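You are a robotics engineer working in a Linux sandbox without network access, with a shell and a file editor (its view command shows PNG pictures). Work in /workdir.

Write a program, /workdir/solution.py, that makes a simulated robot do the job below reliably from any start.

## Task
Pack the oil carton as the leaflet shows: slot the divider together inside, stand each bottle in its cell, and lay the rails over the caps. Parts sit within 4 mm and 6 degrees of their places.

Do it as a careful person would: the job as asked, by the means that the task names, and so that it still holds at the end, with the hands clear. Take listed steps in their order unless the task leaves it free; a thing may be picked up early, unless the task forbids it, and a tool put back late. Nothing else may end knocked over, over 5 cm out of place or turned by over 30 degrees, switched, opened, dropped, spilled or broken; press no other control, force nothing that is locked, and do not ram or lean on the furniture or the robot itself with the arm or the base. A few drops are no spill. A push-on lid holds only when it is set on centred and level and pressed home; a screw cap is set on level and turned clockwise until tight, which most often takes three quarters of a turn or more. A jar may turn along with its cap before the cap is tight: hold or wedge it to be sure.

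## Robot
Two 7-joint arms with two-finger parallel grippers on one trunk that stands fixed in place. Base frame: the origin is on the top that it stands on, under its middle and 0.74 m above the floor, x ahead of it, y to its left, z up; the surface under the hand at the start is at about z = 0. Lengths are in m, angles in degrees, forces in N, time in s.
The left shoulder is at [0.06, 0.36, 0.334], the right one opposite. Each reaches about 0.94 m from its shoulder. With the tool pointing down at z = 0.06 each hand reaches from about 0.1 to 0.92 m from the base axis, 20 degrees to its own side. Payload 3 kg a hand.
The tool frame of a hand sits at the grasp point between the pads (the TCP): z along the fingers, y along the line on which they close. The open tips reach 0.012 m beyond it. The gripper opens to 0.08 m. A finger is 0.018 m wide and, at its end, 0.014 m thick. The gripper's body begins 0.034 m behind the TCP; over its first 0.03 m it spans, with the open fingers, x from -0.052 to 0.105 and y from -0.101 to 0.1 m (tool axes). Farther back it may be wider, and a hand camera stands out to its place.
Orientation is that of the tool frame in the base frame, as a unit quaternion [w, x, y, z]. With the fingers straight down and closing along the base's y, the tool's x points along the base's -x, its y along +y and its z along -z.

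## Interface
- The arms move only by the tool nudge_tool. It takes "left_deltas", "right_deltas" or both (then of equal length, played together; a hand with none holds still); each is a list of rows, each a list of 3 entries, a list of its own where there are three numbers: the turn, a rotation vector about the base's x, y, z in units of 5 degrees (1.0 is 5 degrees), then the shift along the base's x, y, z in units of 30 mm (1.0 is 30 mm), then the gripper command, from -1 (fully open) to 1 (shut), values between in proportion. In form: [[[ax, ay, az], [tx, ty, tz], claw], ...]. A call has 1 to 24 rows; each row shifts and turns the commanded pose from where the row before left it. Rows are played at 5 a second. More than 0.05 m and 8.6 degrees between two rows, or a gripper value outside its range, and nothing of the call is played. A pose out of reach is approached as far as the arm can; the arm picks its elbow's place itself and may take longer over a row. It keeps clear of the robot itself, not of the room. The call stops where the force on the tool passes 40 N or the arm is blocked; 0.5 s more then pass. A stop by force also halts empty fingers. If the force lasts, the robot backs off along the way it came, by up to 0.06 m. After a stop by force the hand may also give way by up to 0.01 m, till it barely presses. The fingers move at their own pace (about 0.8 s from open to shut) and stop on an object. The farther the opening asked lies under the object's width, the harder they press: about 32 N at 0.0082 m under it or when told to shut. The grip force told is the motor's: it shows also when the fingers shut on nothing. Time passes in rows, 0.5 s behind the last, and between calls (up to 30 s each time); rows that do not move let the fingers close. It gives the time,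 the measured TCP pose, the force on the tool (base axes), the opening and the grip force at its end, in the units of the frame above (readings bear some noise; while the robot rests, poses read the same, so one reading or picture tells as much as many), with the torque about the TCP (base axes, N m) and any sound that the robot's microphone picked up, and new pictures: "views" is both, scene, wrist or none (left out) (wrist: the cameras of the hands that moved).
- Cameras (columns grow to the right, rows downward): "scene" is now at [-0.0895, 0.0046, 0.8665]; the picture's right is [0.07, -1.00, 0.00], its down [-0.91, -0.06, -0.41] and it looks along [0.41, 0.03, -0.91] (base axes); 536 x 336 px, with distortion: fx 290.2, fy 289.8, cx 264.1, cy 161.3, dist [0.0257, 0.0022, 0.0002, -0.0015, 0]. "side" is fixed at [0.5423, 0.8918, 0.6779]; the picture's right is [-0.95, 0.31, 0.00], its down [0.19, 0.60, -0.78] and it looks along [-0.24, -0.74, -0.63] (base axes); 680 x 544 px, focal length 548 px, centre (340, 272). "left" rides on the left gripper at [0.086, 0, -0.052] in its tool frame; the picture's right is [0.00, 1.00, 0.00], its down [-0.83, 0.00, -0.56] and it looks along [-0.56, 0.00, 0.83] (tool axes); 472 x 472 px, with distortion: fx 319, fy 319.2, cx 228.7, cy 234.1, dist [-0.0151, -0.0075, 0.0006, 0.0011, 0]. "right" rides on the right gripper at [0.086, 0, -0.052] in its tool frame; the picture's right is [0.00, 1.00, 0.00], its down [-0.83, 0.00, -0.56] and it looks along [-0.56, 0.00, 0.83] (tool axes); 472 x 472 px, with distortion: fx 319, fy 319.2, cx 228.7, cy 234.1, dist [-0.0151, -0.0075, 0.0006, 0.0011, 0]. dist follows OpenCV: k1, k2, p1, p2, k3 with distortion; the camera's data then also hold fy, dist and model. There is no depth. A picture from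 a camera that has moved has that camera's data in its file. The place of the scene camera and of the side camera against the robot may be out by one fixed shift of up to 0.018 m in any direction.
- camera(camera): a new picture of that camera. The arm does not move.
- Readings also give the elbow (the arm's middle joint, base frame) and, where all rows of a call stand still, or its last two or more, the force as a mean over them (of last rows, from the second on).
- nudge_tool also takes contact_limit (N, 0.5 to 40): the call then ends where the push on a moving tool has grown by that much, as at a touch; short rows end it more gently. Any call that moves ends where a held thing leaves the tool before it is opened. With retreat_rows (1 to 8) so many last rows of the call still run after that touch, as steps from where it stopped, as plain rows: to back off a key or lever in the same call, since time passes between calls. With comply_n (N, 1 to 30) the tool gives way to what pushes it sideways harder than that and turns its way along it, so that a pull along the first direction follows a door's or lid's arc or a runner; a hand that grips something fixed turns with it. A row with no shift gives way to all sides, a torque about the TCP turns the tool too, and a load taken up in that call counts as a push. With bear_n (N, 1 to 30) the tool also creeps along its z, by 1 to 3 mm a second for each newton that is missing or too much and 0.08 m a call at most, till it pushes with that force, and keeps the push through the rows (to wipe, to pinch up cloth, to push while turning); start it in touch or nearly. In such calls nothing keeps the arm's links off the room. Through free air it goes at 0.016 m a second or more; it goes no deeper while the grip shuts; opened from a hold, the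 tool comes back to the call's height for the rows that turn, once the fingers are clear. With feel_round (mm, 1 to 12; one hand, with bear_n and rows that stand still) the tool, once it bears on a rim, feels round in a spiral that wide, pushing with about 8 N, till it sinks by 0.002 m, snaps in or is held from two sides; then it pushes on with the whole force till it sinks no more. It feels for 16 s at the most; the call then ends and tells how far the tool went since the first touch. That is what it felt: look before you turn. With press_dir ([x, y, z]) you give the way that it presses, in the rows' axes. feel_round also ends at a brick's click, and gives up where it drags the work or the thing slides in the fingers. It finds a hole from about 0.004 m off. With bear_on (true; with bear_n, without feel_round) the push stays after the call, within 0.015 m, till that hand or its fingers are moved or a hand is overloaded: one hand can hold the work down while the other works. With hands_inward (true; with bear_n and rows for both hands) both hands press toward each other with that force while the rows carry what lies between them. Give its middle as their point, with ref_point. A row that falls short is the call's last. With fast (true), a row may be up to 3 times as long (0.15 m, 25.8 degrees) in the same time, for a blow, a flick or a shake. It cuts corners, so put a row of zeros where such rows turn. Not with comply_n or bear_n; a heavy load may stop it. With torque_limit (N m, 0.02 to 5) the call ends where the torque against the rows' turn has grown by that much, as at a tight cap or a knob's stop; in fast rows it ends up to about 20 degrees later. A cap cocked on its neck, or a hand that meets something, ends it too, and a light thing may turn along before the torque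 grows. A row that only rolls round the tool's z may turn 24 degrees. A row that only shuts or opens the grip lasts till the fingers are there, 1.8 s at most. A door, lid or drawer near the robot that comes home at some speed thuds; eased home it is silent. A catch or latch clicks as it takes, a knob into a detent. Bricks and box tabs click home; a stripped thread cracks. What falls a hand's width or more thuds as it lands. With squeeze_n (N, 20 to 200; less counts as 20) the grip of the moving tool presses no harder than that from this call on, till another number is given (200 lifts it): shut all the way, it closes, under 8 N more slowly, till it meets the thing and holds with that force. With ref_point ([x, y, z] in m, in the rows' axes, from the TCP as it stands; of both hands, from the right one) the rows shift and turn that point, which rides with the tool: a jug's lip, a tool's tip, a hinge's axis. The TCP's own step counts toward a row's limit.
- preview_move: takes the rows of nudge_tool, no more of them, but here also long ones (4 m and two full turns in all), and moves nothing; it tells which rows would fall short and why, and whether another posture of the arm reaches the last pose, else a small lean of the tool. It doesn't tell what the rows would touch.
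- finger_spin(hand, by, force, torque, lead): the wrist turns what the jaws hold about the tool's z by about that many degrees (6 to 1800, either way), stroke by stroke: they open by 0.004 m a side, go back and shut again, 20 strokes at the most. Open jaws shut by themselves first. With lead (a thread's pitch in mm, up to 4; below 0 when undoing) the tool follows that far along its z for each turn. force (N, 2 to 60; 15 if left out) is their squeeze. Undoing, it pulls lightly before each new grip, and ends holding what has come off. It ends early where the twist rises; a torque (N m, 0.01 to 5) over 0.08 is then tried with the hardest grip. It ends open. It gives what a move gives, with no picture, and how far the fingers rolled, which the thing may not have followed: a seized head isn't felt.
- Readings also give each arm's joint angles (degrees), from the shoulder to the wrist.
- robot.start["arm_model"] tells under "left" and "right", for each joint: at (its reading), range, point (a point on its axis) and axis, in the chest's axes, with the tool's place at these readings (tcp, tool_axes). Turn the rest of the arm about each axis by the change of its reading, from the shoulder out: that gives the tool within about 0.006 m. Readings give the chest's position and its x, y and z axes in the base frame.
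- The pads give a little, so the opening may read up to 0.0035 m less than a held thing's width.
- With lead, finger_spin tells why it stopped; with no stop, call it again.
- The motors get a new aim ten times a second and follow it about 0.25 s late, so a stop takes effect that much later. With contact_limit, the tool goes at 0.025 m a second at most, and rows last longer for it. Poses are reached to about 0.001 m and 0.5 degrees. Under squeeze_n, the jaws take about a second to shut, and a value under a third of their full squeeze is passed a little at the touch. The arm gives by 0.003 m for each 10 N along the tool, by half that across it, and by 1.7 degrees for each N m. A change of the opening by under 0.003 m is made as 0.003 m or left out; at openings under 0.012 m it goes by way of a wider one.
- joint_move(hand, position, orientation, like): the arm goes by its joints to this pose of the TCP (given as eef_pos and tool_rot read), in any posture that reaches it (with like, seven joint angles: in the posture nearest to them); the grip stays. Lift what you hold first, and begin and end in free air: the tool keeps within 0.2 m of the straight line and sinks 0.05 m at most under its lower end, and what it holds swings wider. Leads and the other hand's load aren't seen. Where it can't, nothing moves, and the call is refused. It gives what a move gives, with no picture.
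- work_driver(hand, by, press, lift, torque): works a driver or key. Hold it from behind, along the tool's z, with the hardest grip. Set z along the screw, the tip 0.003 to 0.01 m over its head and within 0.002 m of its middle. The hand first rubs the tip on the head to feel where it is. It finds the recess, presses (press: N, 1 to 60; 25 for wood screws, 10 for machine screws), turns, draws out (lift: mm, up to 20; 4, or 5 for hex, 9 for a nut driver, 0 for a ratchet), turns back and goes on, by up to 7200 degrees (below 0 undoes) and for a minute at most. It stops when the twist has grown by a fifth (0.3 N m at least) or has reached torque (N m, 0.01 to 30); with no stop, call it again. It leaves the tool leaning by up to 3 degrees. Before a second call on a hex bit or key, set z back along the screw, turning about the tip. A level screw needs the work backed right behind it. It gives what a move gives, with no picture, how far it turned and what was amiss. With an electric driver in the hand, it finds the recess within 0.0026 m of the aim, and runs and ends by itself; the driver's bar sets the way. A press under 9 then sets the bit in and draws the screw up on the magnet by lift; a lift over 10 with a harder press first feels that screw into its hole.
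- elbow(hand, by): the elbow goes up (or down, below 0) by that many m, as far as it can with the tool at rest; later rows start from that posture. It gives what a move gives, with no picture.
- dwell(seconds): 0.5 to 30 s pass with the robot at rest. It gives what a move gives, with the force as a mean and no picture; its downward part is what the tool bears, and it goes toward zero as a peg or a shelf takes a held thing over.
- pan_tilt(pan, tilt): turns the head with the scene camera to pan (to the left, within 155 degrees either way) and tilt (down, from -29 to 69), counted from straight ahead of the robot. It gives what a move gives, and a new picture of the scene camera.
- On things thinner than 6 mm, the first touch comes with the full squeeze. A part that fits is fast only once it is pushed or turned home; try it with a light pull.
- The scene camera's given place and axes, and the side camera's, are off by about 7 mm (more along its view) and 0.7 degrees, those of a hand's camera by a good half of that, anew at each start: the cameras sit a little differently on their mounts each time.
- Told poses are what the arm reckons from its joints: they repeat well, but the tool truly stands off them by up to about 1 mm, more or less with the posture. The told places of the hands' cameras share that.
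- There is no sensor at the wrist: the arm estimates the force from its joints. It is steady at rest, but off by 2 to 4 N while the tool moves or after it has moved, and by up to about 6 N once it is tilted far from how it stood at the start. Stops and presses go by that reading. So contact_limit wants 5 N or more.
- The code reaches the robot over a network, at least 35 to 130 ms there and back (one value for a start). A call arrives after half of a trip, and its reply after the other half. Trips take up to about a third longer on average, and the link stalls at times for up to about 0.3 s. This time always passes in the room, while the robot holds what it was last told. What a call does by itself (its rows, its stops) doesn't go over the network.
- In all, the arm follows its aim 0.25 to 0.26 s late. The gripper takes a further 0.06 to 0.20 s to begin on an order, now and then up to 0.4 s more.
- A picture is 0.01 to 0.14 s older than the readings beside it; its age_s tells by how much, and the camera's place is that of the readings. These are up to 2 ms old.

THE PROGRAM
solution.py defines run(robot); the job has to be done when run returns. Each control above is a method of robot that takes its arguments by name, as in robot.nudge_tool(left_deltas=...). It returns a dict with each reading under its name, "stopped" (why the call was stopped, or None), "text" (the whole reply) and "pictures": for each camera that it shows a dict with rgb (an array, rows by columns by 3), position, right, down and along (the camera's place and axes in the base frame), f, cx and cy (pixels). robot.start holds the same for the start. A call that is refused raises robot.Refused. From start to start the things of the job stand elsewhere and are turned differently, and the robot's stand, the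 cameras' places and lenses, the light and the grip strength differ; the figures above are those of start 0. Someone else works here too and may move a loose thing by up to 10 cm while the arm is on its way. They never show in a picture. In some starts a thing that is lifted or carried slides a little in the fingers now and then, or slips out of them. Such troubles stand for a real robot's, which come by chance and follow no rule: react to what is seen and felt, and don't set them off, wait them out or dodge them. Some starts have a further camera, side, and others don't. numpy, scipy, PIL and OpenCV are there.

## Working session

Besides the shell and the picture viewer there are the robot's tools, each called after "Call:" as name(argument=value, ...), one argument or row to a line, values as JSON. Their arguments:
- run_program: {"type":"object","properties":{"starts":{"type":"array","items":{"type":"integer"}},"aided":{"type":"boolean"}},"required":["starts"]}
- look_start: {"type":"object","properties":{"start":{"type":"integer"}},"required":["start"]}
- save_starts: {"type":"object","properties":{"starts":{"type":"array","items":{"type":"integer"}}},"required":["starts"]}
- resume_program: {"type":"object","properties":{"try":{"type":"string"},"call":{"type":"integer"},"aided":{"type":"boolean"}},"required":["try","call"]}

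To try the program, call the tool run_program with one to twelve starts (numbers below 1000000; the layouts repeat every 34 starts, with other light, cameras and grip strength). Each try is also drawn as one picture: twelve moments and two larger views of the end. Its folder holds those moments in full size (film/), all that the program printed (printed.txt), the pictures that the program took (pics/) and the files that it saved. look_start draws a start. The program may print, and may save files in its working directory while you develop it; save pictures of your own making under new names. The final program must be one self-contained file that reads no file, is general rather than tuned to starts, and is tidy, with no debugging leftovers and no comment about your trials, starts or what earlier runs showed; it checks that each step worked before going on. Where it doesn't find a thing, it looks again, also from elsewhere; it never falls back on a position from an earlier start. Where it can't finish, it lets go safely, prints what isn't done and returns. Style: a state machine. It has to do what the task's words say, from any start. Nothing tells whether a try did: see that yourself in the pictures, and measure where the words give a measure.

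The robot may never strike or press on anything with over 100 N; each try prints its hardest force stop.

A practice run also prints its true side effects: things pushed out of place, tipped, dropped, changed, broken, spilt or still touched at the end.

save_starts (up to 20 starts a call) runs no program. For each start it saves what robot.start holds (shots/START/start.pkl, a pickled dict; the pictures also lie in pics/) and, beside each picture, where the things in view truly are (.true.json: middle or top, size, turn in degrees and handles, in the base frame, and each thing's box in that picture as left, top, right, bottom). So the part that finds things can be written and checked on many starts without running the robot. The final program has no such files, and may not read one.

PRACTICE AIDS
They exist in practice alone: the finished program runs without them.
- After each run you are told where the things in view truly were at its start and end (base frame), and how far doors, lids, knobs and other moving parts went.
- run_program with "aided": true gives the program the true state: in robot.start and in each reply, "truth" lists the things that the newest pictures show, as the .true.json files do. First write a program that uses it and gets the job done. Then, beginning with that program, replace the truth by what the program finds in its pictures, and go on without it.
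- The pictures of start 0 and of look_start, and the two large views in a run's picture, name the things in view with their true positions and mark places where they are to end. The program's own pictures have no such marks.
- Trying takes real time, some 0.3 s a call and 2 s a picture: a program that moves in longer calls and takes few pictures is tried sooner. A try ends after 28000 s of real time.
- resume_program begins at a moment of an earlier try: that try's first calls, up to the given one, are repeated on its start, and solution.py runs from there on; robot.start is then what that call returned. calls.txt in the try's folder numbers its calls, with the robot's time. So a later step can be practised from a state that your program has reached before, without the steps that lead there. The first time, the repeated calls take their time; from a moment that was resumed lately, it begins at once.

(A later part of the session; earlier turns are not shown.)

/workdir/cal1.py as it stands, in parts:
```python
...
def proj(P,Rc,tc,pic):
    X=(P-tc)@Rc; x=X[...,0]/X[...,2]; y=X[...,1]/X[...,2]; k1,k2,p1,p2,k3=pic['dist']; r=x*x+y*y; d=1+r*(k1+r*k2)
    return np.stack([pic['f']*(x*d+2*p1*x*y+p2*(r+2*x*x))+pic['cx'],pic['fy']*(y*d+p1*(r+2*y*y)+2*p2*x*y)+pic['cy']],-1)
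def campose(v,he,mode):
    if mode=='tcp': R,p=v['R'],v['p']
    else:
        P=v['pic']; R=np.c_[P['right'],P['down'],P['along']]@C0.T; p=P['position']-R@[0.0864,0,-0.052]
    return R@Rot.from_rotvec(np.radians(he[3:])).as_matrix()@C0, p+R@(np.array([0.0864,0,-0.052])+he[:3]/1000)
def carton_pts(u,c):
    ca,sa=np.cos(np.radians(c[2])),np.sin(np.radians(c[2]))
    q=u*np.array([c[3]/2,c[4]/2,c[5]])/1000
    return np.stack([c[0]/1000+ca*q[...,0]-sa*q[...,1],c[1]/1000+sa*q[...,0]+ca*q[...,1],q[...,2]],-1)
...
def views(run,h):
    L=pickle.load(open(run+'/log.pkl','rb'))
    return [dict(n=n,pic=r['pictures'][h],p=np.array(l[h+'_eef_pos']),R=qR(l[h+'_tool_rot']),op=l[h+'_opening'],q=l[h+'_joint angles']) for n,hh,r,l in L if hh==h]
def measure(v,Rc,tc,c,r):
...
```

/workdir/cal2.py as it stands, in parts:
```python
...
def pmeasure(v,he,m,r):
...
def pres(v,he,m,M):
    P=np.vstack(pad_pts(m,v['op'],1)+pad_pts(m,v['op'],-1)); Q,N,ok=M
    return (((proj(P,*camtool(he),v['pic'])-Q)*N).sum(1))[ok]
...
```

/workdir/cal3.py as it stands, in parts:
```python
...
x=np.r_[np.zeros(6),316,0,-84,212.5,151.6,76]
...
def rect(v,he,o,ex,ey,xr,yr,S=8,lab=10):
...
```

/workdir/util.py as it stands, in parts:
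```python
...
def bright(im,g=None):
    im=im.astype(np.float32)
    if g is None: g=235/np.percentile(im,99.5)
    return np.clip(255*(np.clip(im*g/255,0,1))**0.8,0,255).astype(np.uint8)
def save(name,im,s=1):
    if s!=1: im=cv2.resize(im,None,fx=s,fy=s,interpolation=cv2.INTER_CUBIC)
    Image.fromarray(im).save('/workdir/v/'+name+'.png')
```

View /workdir/v/a.png

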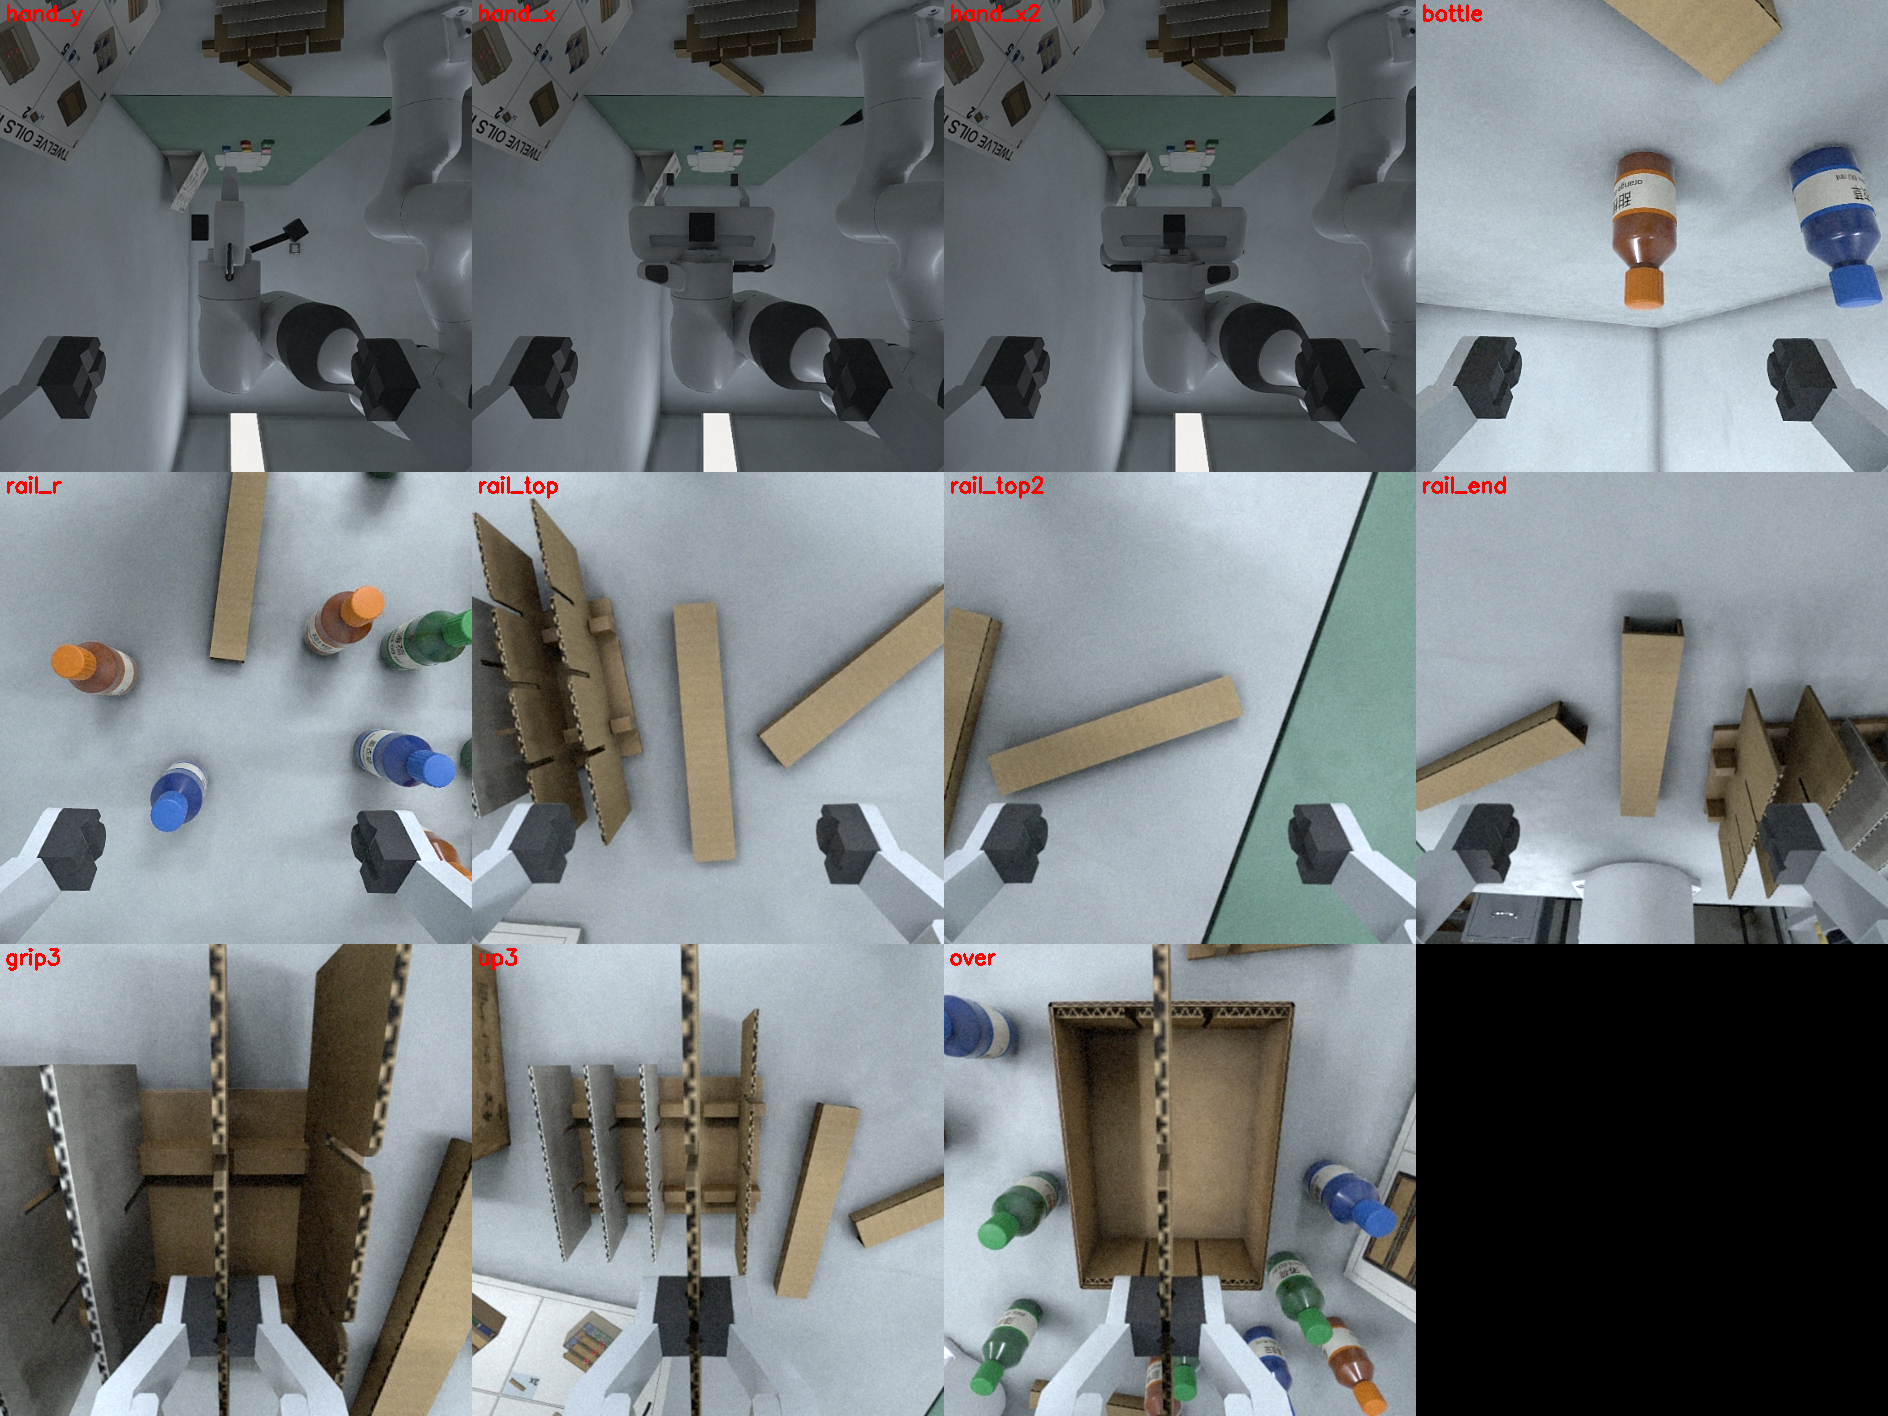

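```bash
cd /workdir && ls && cat lib0.py && cat util.py && cat cal1.py && cat cal2.py && cat cal3.py
```

```text
cal1.py
cal2.py
cal3.py
lib0.py
pics
runs
shots
solution.py
start0
t1.py
util.py
v
import numpy as np, pickle, time, os, sys
from scipy.spatial.transform import Rotation as Rot
DOWN=np.diag([-1.,1,-1])
def qR(q): return Rot.from_quat([q[1],q[2],q[3],q[0]]).as_matrix()
def tool(yaw=0,tilt=0):
    return Rot.from_euler('z',yaw,degrees=True).as_matrix()@Rot.from_euler('y',tilt,degrees=True).as_matrix()@DOWN
CAM=np.array([0.086,0,-0.052]); ALONG=np.array([-0.56,0,0.83]); ALONG/=np.linalg.norm(ALONG)
class B:
    def __init__(s,robot):
        s.r=robot; s.last=robot.start; s.g={'left':-1,'right':-1}; s.log=[]
    def pose(s,h): return np.array(s.last[h+'_eef_pos']),qR(s.last[h+'_tool_rot'])
    def go(s,h,p,R,g=None,step=0.04,views='none',**k):
        p0,R0=s.pose(h)
        if g is not None: s.g[h]=g
        dp=np.array(p)-p0; dr=Rot.from_matrix(R@R0.T).as_rotvec(degrees=True)
        n=int(max(1,np.ceil(np.linalg.norm(dp)/step),np.ceil(np.linalg.norm(dr)/8)))
        rows=[[list(dr/n/5),list(dp/n/0.03),s.g[h]]]*n
        while rows:
            kw={h+'_deltas':rows[:24]}; rows=rows[24:]
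            if views!='none' and not rows: kw['views']=views
            s.last=s.r.nudge_tool(**kw,**k)
            if s.last['stopped']: print('STOP',s.last['stopped']); break
        p1,R1=s.pose(h)
        print(h,'t',s.last['time'],'err',np.round((p1-p)*1000,1),np.round(Rot.from_matrix(R1@R.T).as_rotvec(degrees=True),2),'F',s.last[h+'_ft_force'],'op',s.last[h+'_opening'],s.last[h+'_grasp_force'],'q',s.last[h+'_joint angles'])
        return s.last
    def snap(s,h,name):
        r=s.r.camera(camera=h)
        s.log.append((name,h,r,s.last))
        return r
    def look(s,h,target,dist,yaw,tilt,name):
        R=tool(yaw,tilt); c=np.array(target)-dist*R@ALONG
        s.go(h,c-R@CAM,R); return s.snap(h,name)
    def dump(s): pickle.dump(s.log,open('log.pkl','wb'))

def skew(a): return np.array([[0,-a[2],a[1]],[a[2],0,-a[0]],[-a[1],a[0],0]])
class Kin:
    def __init__(s,start,h):
        m=start['arm_model'][h]; c=np.array(start['chest position'])
        s.at=np.array(m['at']); s.lo,s.hi=np.array(m['range']).T
        s.ax=np.array(m['axis']); s.ax/=np.linalg.norm(s.ax,axis=1)[:,None]
        s.pt=np.array(m['point'])+c; s.tcp=np.array(m['tcp'])+c; s.R=Rot.from_matrix(np.array(m['tool_axes']).T).as_matrix()
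        s.K=np.array([skew(a) for a in s.ax]); s.K2=s.K@s.K
    def fk(s,q):
        d=np.radians(q-s.at); Ri=np.eye(3)+np.sin(d)[:,None,None]*s.K+(1-np.cos(d))[:,None,None]*s.K2
        R=np.eye(3); t=np.zeros(3); P=np.zeros((7,3)); A=np.zeros((7,3))
        for i in range(7):
            P[i]=R@s.pt[i]+t; A[i]=R@s.ax[i]; R=R@Ri[i]; t=P[i]-R@s.pt[i]
        return R@s.tcp+t,R@s.R,P,A
    def ik(s,p,R,q0=None):
        q=np.array([0,0,0,130,0,60,0.]) if q0 is None else np.array(q0,float)
        nom=np.array([0,0,0,120,0,70,-45.]); w=np.array([.3,.3,1,0,.5,.2,.02])/60**2
        for it in range(150):
            pp,RR,P,A=s.fk(q)
            e=np.r_[p-pp,0.3*Rot.from_matrix(R@RR.T).as_rotvec()]
            J=np.radians(np.r_[np.cross(A,pp-P).T,0.3*A.T])
            lo=np.maximum(0,s.lo+12-q); hi=np.maximum(0,q-s.hi+12)
            g=w*(q-nom)+(hi-lo)*0.02; H=np.diag(w+0.02*((lo>0)|(hi>0))+3e-4)
            k=1e5
            dq=np.linalg.solve(k*J.T@J+H,k*J.T@e-g)
            q=q+dq*min(1,15/np.abs(dq).max())
            if np.abs(dq).max()<0.02: break
        return q,np.linalg.norm(e)
def jm(b,K,h,p,R,q0=None):
    q,e=K.ik(np.array(p),R,q0)
    x=Rot.from_matrix(R).as_quat()
    t0=b.last['time']
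    try:
        b.last=b.r.joint_move(hand=h,position=[float(v) for v in p],orientation=[float(x[i]) for i in (3,0,1,2)],like=[float(v) for v in q])
    except b.r.Refused as ex:
        print('REFUSED',ex,q.round(),e); return False
    p1,R1=b.pose(h)
    print(h,'jm dt %.1f'%(b.last['time']-t0),b.last['stopped'],'err',np.round((p1-p)*1000,1),np.round(Rot.from_matrix(R1@R.T).as_rotvec(degrees=True),2),'q',q.round(),round(e,4),b.last[h+'_joint angles'],'F',b.last[h+'_ft_force'])
    return True
import pickle, json, numpy as np, cv2
from PIL import Image
def st(i): return pickle.load(open(f'/workdir/shots/{i}/start.pkl','rb'))
def tr(i): return json.load(open(f'/workdir/shots/{i}/pics/000_scene.true.json'))['things']
def bright(im,g=None):
    im=im.astype(np.float32)
    if g is None: g=235/np.percentile(im,99.5)
    return np.clip(255*(np.clip(im*g/255,0,1))**0.8,0,255).astype(np.uint8)
def save(name,im,s=1):
    if s!=1: im=cv2.resize(im,None,fx=s,fy=s,interpolation=cv2.INTER_CUBIC)
    Image.fromarray(im).save('/workdir/v/'+name+'.png')
from util import *
from lib0 import *
from scipy.optimize import least_squares
from scipy.ndimage import map_coordinates, gaussian_filter1d
np.set_printoptions(precision=2,suppress=True,linewidth=200)
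a=np.radians(34.25)
C0=np.array([[0,1,0],[-np.cos(a),0,-np.sin(a)],[-np.sin(a),0,np.cos(a)]]).T
def proj(P,Rc,tc,pic):
    X=(P-tc)@Rc; x=X[...,0]/X[...,2]; y=X[...,1]/X[...,2]; k1,k2,p1,p2,k3=pic['dist']; r=x*x+y*y; d=1+r*(k1+r*k2)
    return np.stack([pic['f']*(x*d+2*p1*x*y+p2*(r+2*x*x))+pic['cx'],pic['fy']*(y*d+p1*(r+2*y*y)+2*p2*x*y)+pic['cy']],-1)
def campose(v,he,mode):
    if mode=='tcp': R,p=v['R'],v['p']
    else:
        P=v['pic']; R=np.c_[P['right'],P['down'],P['along']]@C0.T; p=P['position']-R@[0.0864,0,-0.052]
    return R@Rot.from_rotvec(np.radians(he[3:])).as_matrix()@C0, p+R@(np.array([0.0864,0,-0.052])+he[:3]/1000)
def carton_pts(u,c):
    ca,sa=np.cos(np.radians(c[2])),np.sin(np.radians(c[2]))
    q=u*np.array([c[3]/2,c[4]/2,c[5]])/1000
    return np.stack([c[0]/1000+ca*q[...,0]-sa*q[...,1],c[1]/1000+sa*q[...,0]+ca*q[...,1],q[...,2]],-1)
def sil(c,cam):
    ca,sa=np.cos(np.radians(c[2])),np.sin(np.radians(c[2])); d=cam[:2]-c[:2]/1000
    l=np.array([ca*d[0]+sa*d[1],-sa*d[0]+ca*d[1]])
    cs=np.array([[1,1],[-1,1],[-1,-1],[1,-1]]); ns=np.array([[0,1],[-1,0],[0,-1],[1,0]]); out=[]
    vis=[l@n>abs(n@c[3:5]/2000) for n in ns]
    for i in range(4):
        if vis[i]: continue
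        A,Bp=cs[i],cs[(i+1)%4]
        t=np.linspace(.04,.96,40)[:,None]
        out.append(np.c_[A+(Bp-A)*t,np.ones(40)])
    return out
def search(img,uv,n,r):
    s=np.arange(-r-2,r+2.01,.5); t=np.c_[-n[:,1],n[:,0]]
    pr=0
    for k in (-2,-1,0,1,2):
        q=uv[:,None]+s[None,:,None]*n[:,None]+k*t[:,None]
        pr=pr+map_coordinates(img,[q[...,1],q[...,0]],order=1,mode='nearest')/5
    g=gaussian_filter1d(pr,1.2,axis=1,order=1)[:,3:-3]; s=s[3:-3]
    i=np.clip(g.argmax(1),1,len(s)-2); j=np.arange(len(i)); y0,y1,y2=g[j,i-1],g[j,i],g[j,i+1]
    return s[i]+.5*np.clip(.5*(y0-y2)/np.minimum(y0-2*y1+y2,-1e-6),-1,1),y1*2
def views(run,h):
    L=pickle.load(open(run+'/log.pkl','rb'))
    return [dict(n=n,pic=r['pictures'][h],p=np.array(l[h+'_eef_pos']),R=qR(l[h+'_tool_rot']),op=l[h+'_opening'],q=l[h+'_joint angles']) for n,hh,r,l in L if hh==h]
def measure(v,Rc,tc,c,r):
    U=[];Q=[];N=[]
    img=v['pic']['rgb'][...,2].astype(float)
    mid=proj(carton_pts(np.array([0,0,1.]),c),Rc,tc,v['pic'])
    for u in sil(c,tc):
        uv=proj(carton_pts(u,c),Rc,tc,v['pic']); t=np.gradient(uv,axis=0); n=np.c_[t[:,1],-t[:,0]]/np.linalg.norm(t,axis=1)[:,None]
        n*=np.sign(((uv-mid)*n).sum(1))[:,None]
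        d,g=search(img,uv,n,r)
        ok=(uv.min(1)>5)&(uv.max(1)<466)&(g>6)&~((uv[:,1]>315)&((uv[:,0]<120)|(uv[:,0]>340)))
        U.append(u[ok]);Q.append((uv+d[:,None]*n)[ok]);N.append(n[ok])
    return np.vstack(U),np.vstack(Q),np.vstack(N)
def calib(V,c0,mode,free=(0,1,2,3,4,5)):
    x=np.r_[np.zeros(6),c0]; idx=list(range(6))+[6+i for i in free]
    for r in (14,6,3,2):
        M=[measure(v,*campose(v,x[:6],mode),x[6:],r) for v in V]
        def res(y,split=False):
            z=x.copy(); z[idx]=y
            o=[((proj(carton_pts(U,z[6:]),*campose(v,z[:6],mode),v['pic'])-Q)*N).sum(1) for v,(U,Q,N) in zip(V,M)]
            return o if split else np.concatenate(o)
        x[idx]=least_squares(res,x[idx],loss='cauchy',f_scale=r/4).x
    return x,res(x[idx],True),M
if __name__=='__main__':
  for run in ('runs/004_start2','runs/004_start8'):
    for h in ('left','right'):
        V=[v for v in views(run,h) if v['n'][0]=='c']
        for mode in ('tcp','cam'):
            x,rs,M=calib(V,np.array([314,20,-90,213,152,76.]),mode)
            print(run,h,mode,x,np.array([1.48*np.median(abs(r)) for r in rs]))
            out=[]
            for v,(U,Q,N) in zip(V,M):
                f=lambda y:((proj(carton_pts(U,np.r_[x[6:9]+y,x[9:]]),*campose(v,x[:6],mode),v['pic'])-Q)*N).sum(1)
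                s=least_squares(f,np.zeros(3),loss='cauchy',f_scale=.5); out.append(np.r_[s.x,1.48*np.median(abs(s.fun))])
            print('   per-view sd',np.std(out,axis=0),np.mean(out,axis=0)[3])
from cal1 import *
def pad_pts(m,op,sg):
    a1,zt,zb,a2,w1,w2,e,w1t,a1b=m/1000; h=op/2
    segs=[((a1,h+.002,zt),(a1,h+w1-.002,zt),10),((a1,h+w1t,zt),(a1b,h+w1,zb),14),((a1b,h+w2,zb),(a2,h+w2,zb),10),((a2,h+w2,zb),(a2,h+.001,zb),10),((a2,h+e,zb),(a2,h+e,zb+.007),5)]
    out=[]
    for A,Bp,n in segs:
        t=np.linspace(.15,.85,n)[:,None]; P=np.array(A)+(np.array(Bp)-A)*t; out.append(P*[1,sg,1])
    return out
def camtool(he): return Rot.from_rotvec(np.radians(he[3:])).as_matrix()@C0, np.array([0.0864,0,-0.052])+he[:3]/1000
def pmeasure(v,he,m,r):
    img=v['pic']['rgb'][...,1].astype(float); Q=[];N=[];OK=[]
    for sg in (1,-1):
        mid=proj(np.array([0.005,sg*(v['op']/2+.003),0]),*camtool(he),v['pic'])
        for k,P in enumerate(pad_pts(m,v['op'],sg)):
            uv=proj(P,*camtool(he),v['pic']); t=np.gradient(uv,axis=0); n=np.c_[t[:,1],-t[:,0]]/np.linalg.norm(t,axis=1)[:,None]
            n*=np.sign(((uv-mid)*n).sum(1))[:,None]
            d,g=search(img,uv,n,r); Q.append(uv+d[:,None]*n); N.append(n); OK.append((g>4)&((k<4)|(v['op']>.03)))
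    return np.vstack(Q),np.vstack(N),np.concatenate(OK)
def pres(v,he,m,M):
    P=np.vstack(pad_pts(m,v['op'],1)+pad_pts(m,v['op'],-1)); Q,N,ok=M
    return (((proj(P,*camtool(he),v['pic'])-Q)*N).sum(1))[ok]
if __name__=='__main__':
    S=[]
    for run in ('runs/004_start2','runs/004_start8'):
        for h in ('left','right'):
            V=views(run,h); Vc=[v for v in V if v['n'][0]=='c']; Vg=[v for v in V if v['n'][0]=='g']
            x,rs,M=calib(Vc,np.array([314,20,-90,212.5,151.6,76.]),'tcp',free=(0,1,2))
            print(x); S.append([Vc,Vg,x,M])
    m=np.array([8.7,9,-9,-8.7,8.5,7.5,0,8.5,8.7])
    for r in (8,4,2,2):
        PM=[[pmeasure(v,s[2][:6],m,r) for v in s[1]] for s in S]
        def res(y,split=False):
            mm=y[:9].copy(); mm[8]=mm[0]; o=[]
            for k,s in enumerate(S):
                x=np.r_[y[9+9*k:18+9*k],s[2][9:]]
                o.append(np.concatenate([pres(v,x[:6],mm,M) for v,M in zip(s[1],PM[k])]))
                o.append(np.concatenate([((proj(carton_pts(U,x[6:]),*campose(v,x[:6],'tcp'),v['pic'])-Q)*N).sum(1) for v,(U,Q,N) in zip(s[0],s[3])]))
            return o if split else np.concatenate(o)
        y=least_squares(res,np.r_[m,np.concatenate([s[2][:9] for s in S])],loss='cauchy',f_scale=r/4).x
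        m=y[:9]; m[8]=m[0]
        for k,s in enumerate(S): s[2][:9]=y[9+9*k:18+9*k]
        print(m,np.array([1.48*np.median(abs(r)) for r in res(y,True)]))
    for s in S: print(s[2])
    ims=[]
    for s in S[::3]:
        v=s[1][0]; im=cv2.resize(bright(v['pic']['rgb']),None,fx=4,fy=4,interpolation=cv2.INTER_CUBIC)
        for p in proj(np.vstack(pad_pts(m,v['op'],1)+pad_pts(m,v['op'],-1)),*camtool(s[2][:6]),v['pic']): cv2.circle(im,tuple(np.int32(p*4+1.5+.5)),1,(255,0,0),-1)
        ims.append(im[1250:1750])
    save('a',np.vstack(ims),.7)
from cal2 import *
m=np.array([ 8.88,9.6,-5.93,-7.68,9.36,7.92,-0.31,9.34,8.88])
V={v['n']:v for v in views('runs/003_start0','left')}
Vc=[V[k] for k in('carton_top','carton_top2','carton_end')]; Vg=[V['rails'],V['rails2']]
x=np.r_[np.zeros(6),316,0,-84,212.5,151.6,76]
for r in (14,8,4,2,2):
    M=[measure(v,*campose(v,x[:6],'tcp'),x[6:],r) for v in Vc]; PM=[pmeasure(v,x[:6],m,r) for v in Vg]
    def res(y):
        z=np.r_[y,x[9:]]
        return np.concatenate([pres(v,z[:6],m,a) for v,a in zip(Vg,PM)]+[((proj(carton_pts(U,z[6:]),*campose(v,z[:6],'tcp'),v['pic'])-Q)*N).sum(1) for v,(U,Q,N) in zip(Vc,M)])
    s=least_squares(res,x[:9],loss='cauchy',f_scale=r/4); x[:9]=s.x
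print(x,1.48*np.median(abs(s.fun)))
def rect(v,he,o,ex,ey,xr,yr,S=8,lab=10):
    X,Y=np.meshgrid(np.arange(xr[0],xr[1],1/S),np.arange(yr[1],yr[0],-1/S))
    P=np.array(o)+(X[...,None]*ex+Y[...,None]*ey)/1000
    uv=proj(P,*campose(v,he,'tcp'),v['pic']).astype(np.float32)
    im=cv2.remap(bright(v['pic']['rgb'],3.2),uv[...,0],uv[...,1],cv2.INTER_CUBIC)
    for a in range(int(np.ceil(xr[0])),int(xr[1])):
        px=int((a-xr[0])*S)
        if a%lab==0: cv2.putText(im,str(a),(px-8,32),0,.45,(255,0,0),1)
        cv2.line(im,(px,0),(px,18 if a%10==0 else 12 if a%5==0 else 6),(255,0,0),1)
        if a%10==0:
            for b in range(int(np.ceil(yr[0]/10))*10,int(yr[1]),10): cv2.circle(im,(px,int((yr[1]-b)*S)),1,(255,0,0),-1)
    for b in range(int(np.ceil(yr[0])),int(yr[1])):
        py=int((yr[1]-b)*S)
        if b%lab==0: cv2.putText(im,str(b),(20,py+4),0,.45,(255,0,0),1)
        cv2.line(im,(0,py),(18 if b%10==0 else 12 if b%5==0 else 6,py),(255,0,0),1)
    return im
def ax(d): return np.array([np.cos(np.radians(d)),np.sin(np.radians(d)),0])
Z=np.array([0,0,1.])
if __name__=='__main__':
    c=np.r_[x[6:8]/1000,0]; ex=ax(x[8]); ey=ax(x[8]+90)
    a=rect(V['carton_end'],x[:6],c+ex*0.0985,ey,Z,(-110,110),(-5,85))
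    b=rect(V['carton_top2'],x[:6],c+Z*0.076,ex,ey,(-110,110),(-5,80))
    b2=rect(V['rack_side2'],x[:6],c+Z*0.076,-ey,ex,(-110,110),(-115,-85))
    save('a',np.vstack([a,b,b2]))
    a=rect(V['rack_side'],x[:6],np.array([0.341,0.316,0])+ax(102)*.0015,ax(12),Z,(-110,110),(-5,80))
    b=rect(V['rack_side2'],x[:6],np.array([0.37,0.179,0])-ax(102)*.0015,ax(12),Z,(-110,110),(-5,80))
    save('b',np.vstack([a,b]))
```

View /workdir/start0/pics/000_scene.png

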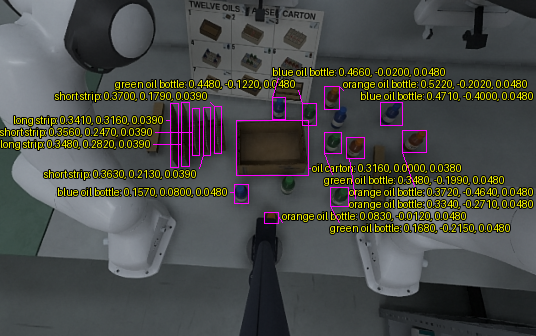

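View /workdir/start0/pics/000_side.png

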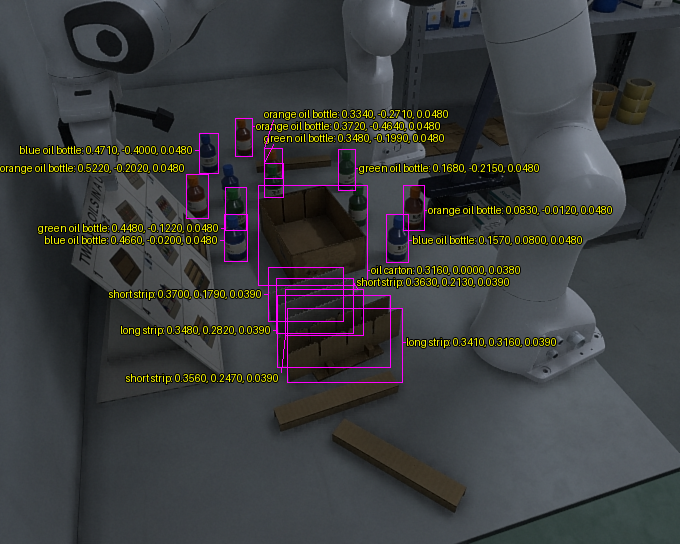

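```bash
cd /workdir && cat > t2.py <<'E'
from cal3 import *
VR={v['n']:v for v in views('runs/007_start0','right')}; VL={v['n']:v for v in views('runs/007_start0','left')}
print(list(VR),list(VL))
ims=[bright(VR[k]['pic']['rgb']) for k in ('hand_y','hand_x','hand_x2')]
ims2=[bright((VR.get(k) or VL.get(k))['pic']['rgb']) for k in ('bottle','rail_r','rail_end')]
save('a',np.vstack([np.hstack(ims),np.hstack(ims2)]))
E
python t2.py
```

```text
[  0.94   2.11  -0.77   0.16  -0.26   0.06 314.97   0.69 -84.09 212.5  151.6   76.  ] 0.19783026293566178
['hand_y', 'hand_x', 'hand_x2', 'c0', 'bottle', 'rail_r'] ['c0', 'rail_top', 'rail_top2', 'rail_end', 'pre3', 'near3', 'grip3', 'up3', 'over', 'back']
```

View /workdir/v/a.png

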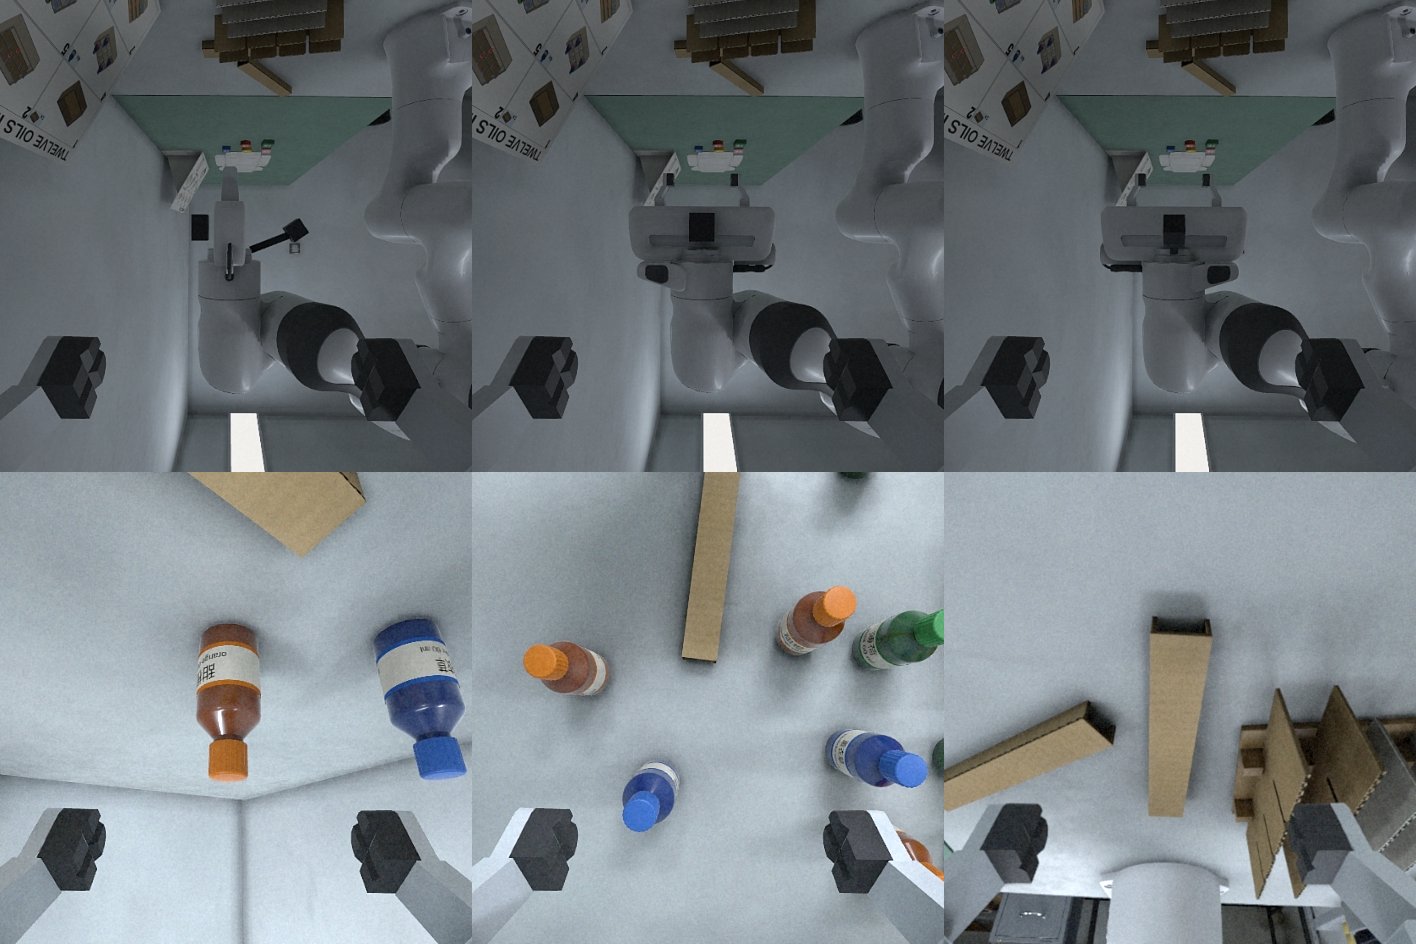

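```bash
cd /workdir && cat > t2.py <<'E'
from cal3 import *
VR={v['n']:v for v in views('runs/007_start0','right')}; VL={v['n']:v for v in views('runs/007_start0','left')}
heL=x[:6]
# right calibration from pads + c0
Vc=[VR['c0']]; Vg=[VR['rail_r'],VR['bottle']]
xr=np.r_[np.zeros(6),x[6:]]
for r in (14,8,4,2,2):
    M=[measure(v,*campose(v,xr[:6],'tcp'),xr[6:],r) for v in Vc]; PM=[pmeasure(v,xr[:6],m,r) for v in Vg]
    def res(y):
        z=np.r_[y,xr[6:]]
        return np.concatenate([pres(v,z[:6],m,a) for v,a in zip(Vg,PM)]+[((proj(carton_pts(U,z[6:]),*campose(v,z[:6],'tcp'),v['pic'])-Q)*N).sum(1) for v,(U,Q,N) in zip(Vc,M)])
    s=least_squares(res,xr[:6],loss='cauchy',f_scale=r/4); xr[:6]=s.x
print(xr); heR=xr[:6]
X=np.array([1.,0,0]);Y=np.array([0,1.,0])
a=rect(VR['hand_y'],heR,[0.42,0.22,0.3],X,Z,(-130,170),(-30,270),S=2.5,lab=50)
b=rect(VR['hand_x'],heR,[0.42,0.22-0.02,0.3],X,Z,(-150,150),(-30,270),S=2.5,lab=50)
save('a',np.hstack([a,b]))
for k in ('rail_top','rail_top2','rail_end'): print(k,VL[k]['p'],campose(VL[k],heL,'tcp')[1]*1000)
print(campose(VR['bottle'],heR,'tcp')[1]*1000)
a=rect(VL['rail_top'],heL,[0.3,0.45,0.016],X,Y,(-150,150),(-100,200),S=2.5,lab=50)
b=rect(VL['rail_end'],heL,[0.3,0.45,0.016],X,Y,(-150,150),(-100,200),S=2.5,lab=50)
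save('b',np.hstack([a,b]))
E
python t2.py
```

```text
[  0.94   2.11  -0.77   0.16  -0.26   0.06 314.97   0.69 -84.09 212.5  151.6   76.  ] 0.19783026293566178
[  0.49  -0.81   2.03   0.02  -0.39  -0.62 314.97   0.69 -84.09 212.5  151.6   76.  ]
rail_top [0.4  0.39 0.16] [359.23 392.46 251.56]
rail_top2 [0.34 0.56 0.16] [298.31 551.89 251.43]
rail_end [0.47 0.41 0.12] [559.51 417.62 154.6 ]
[ 281.02 -309.17  135.37]
```

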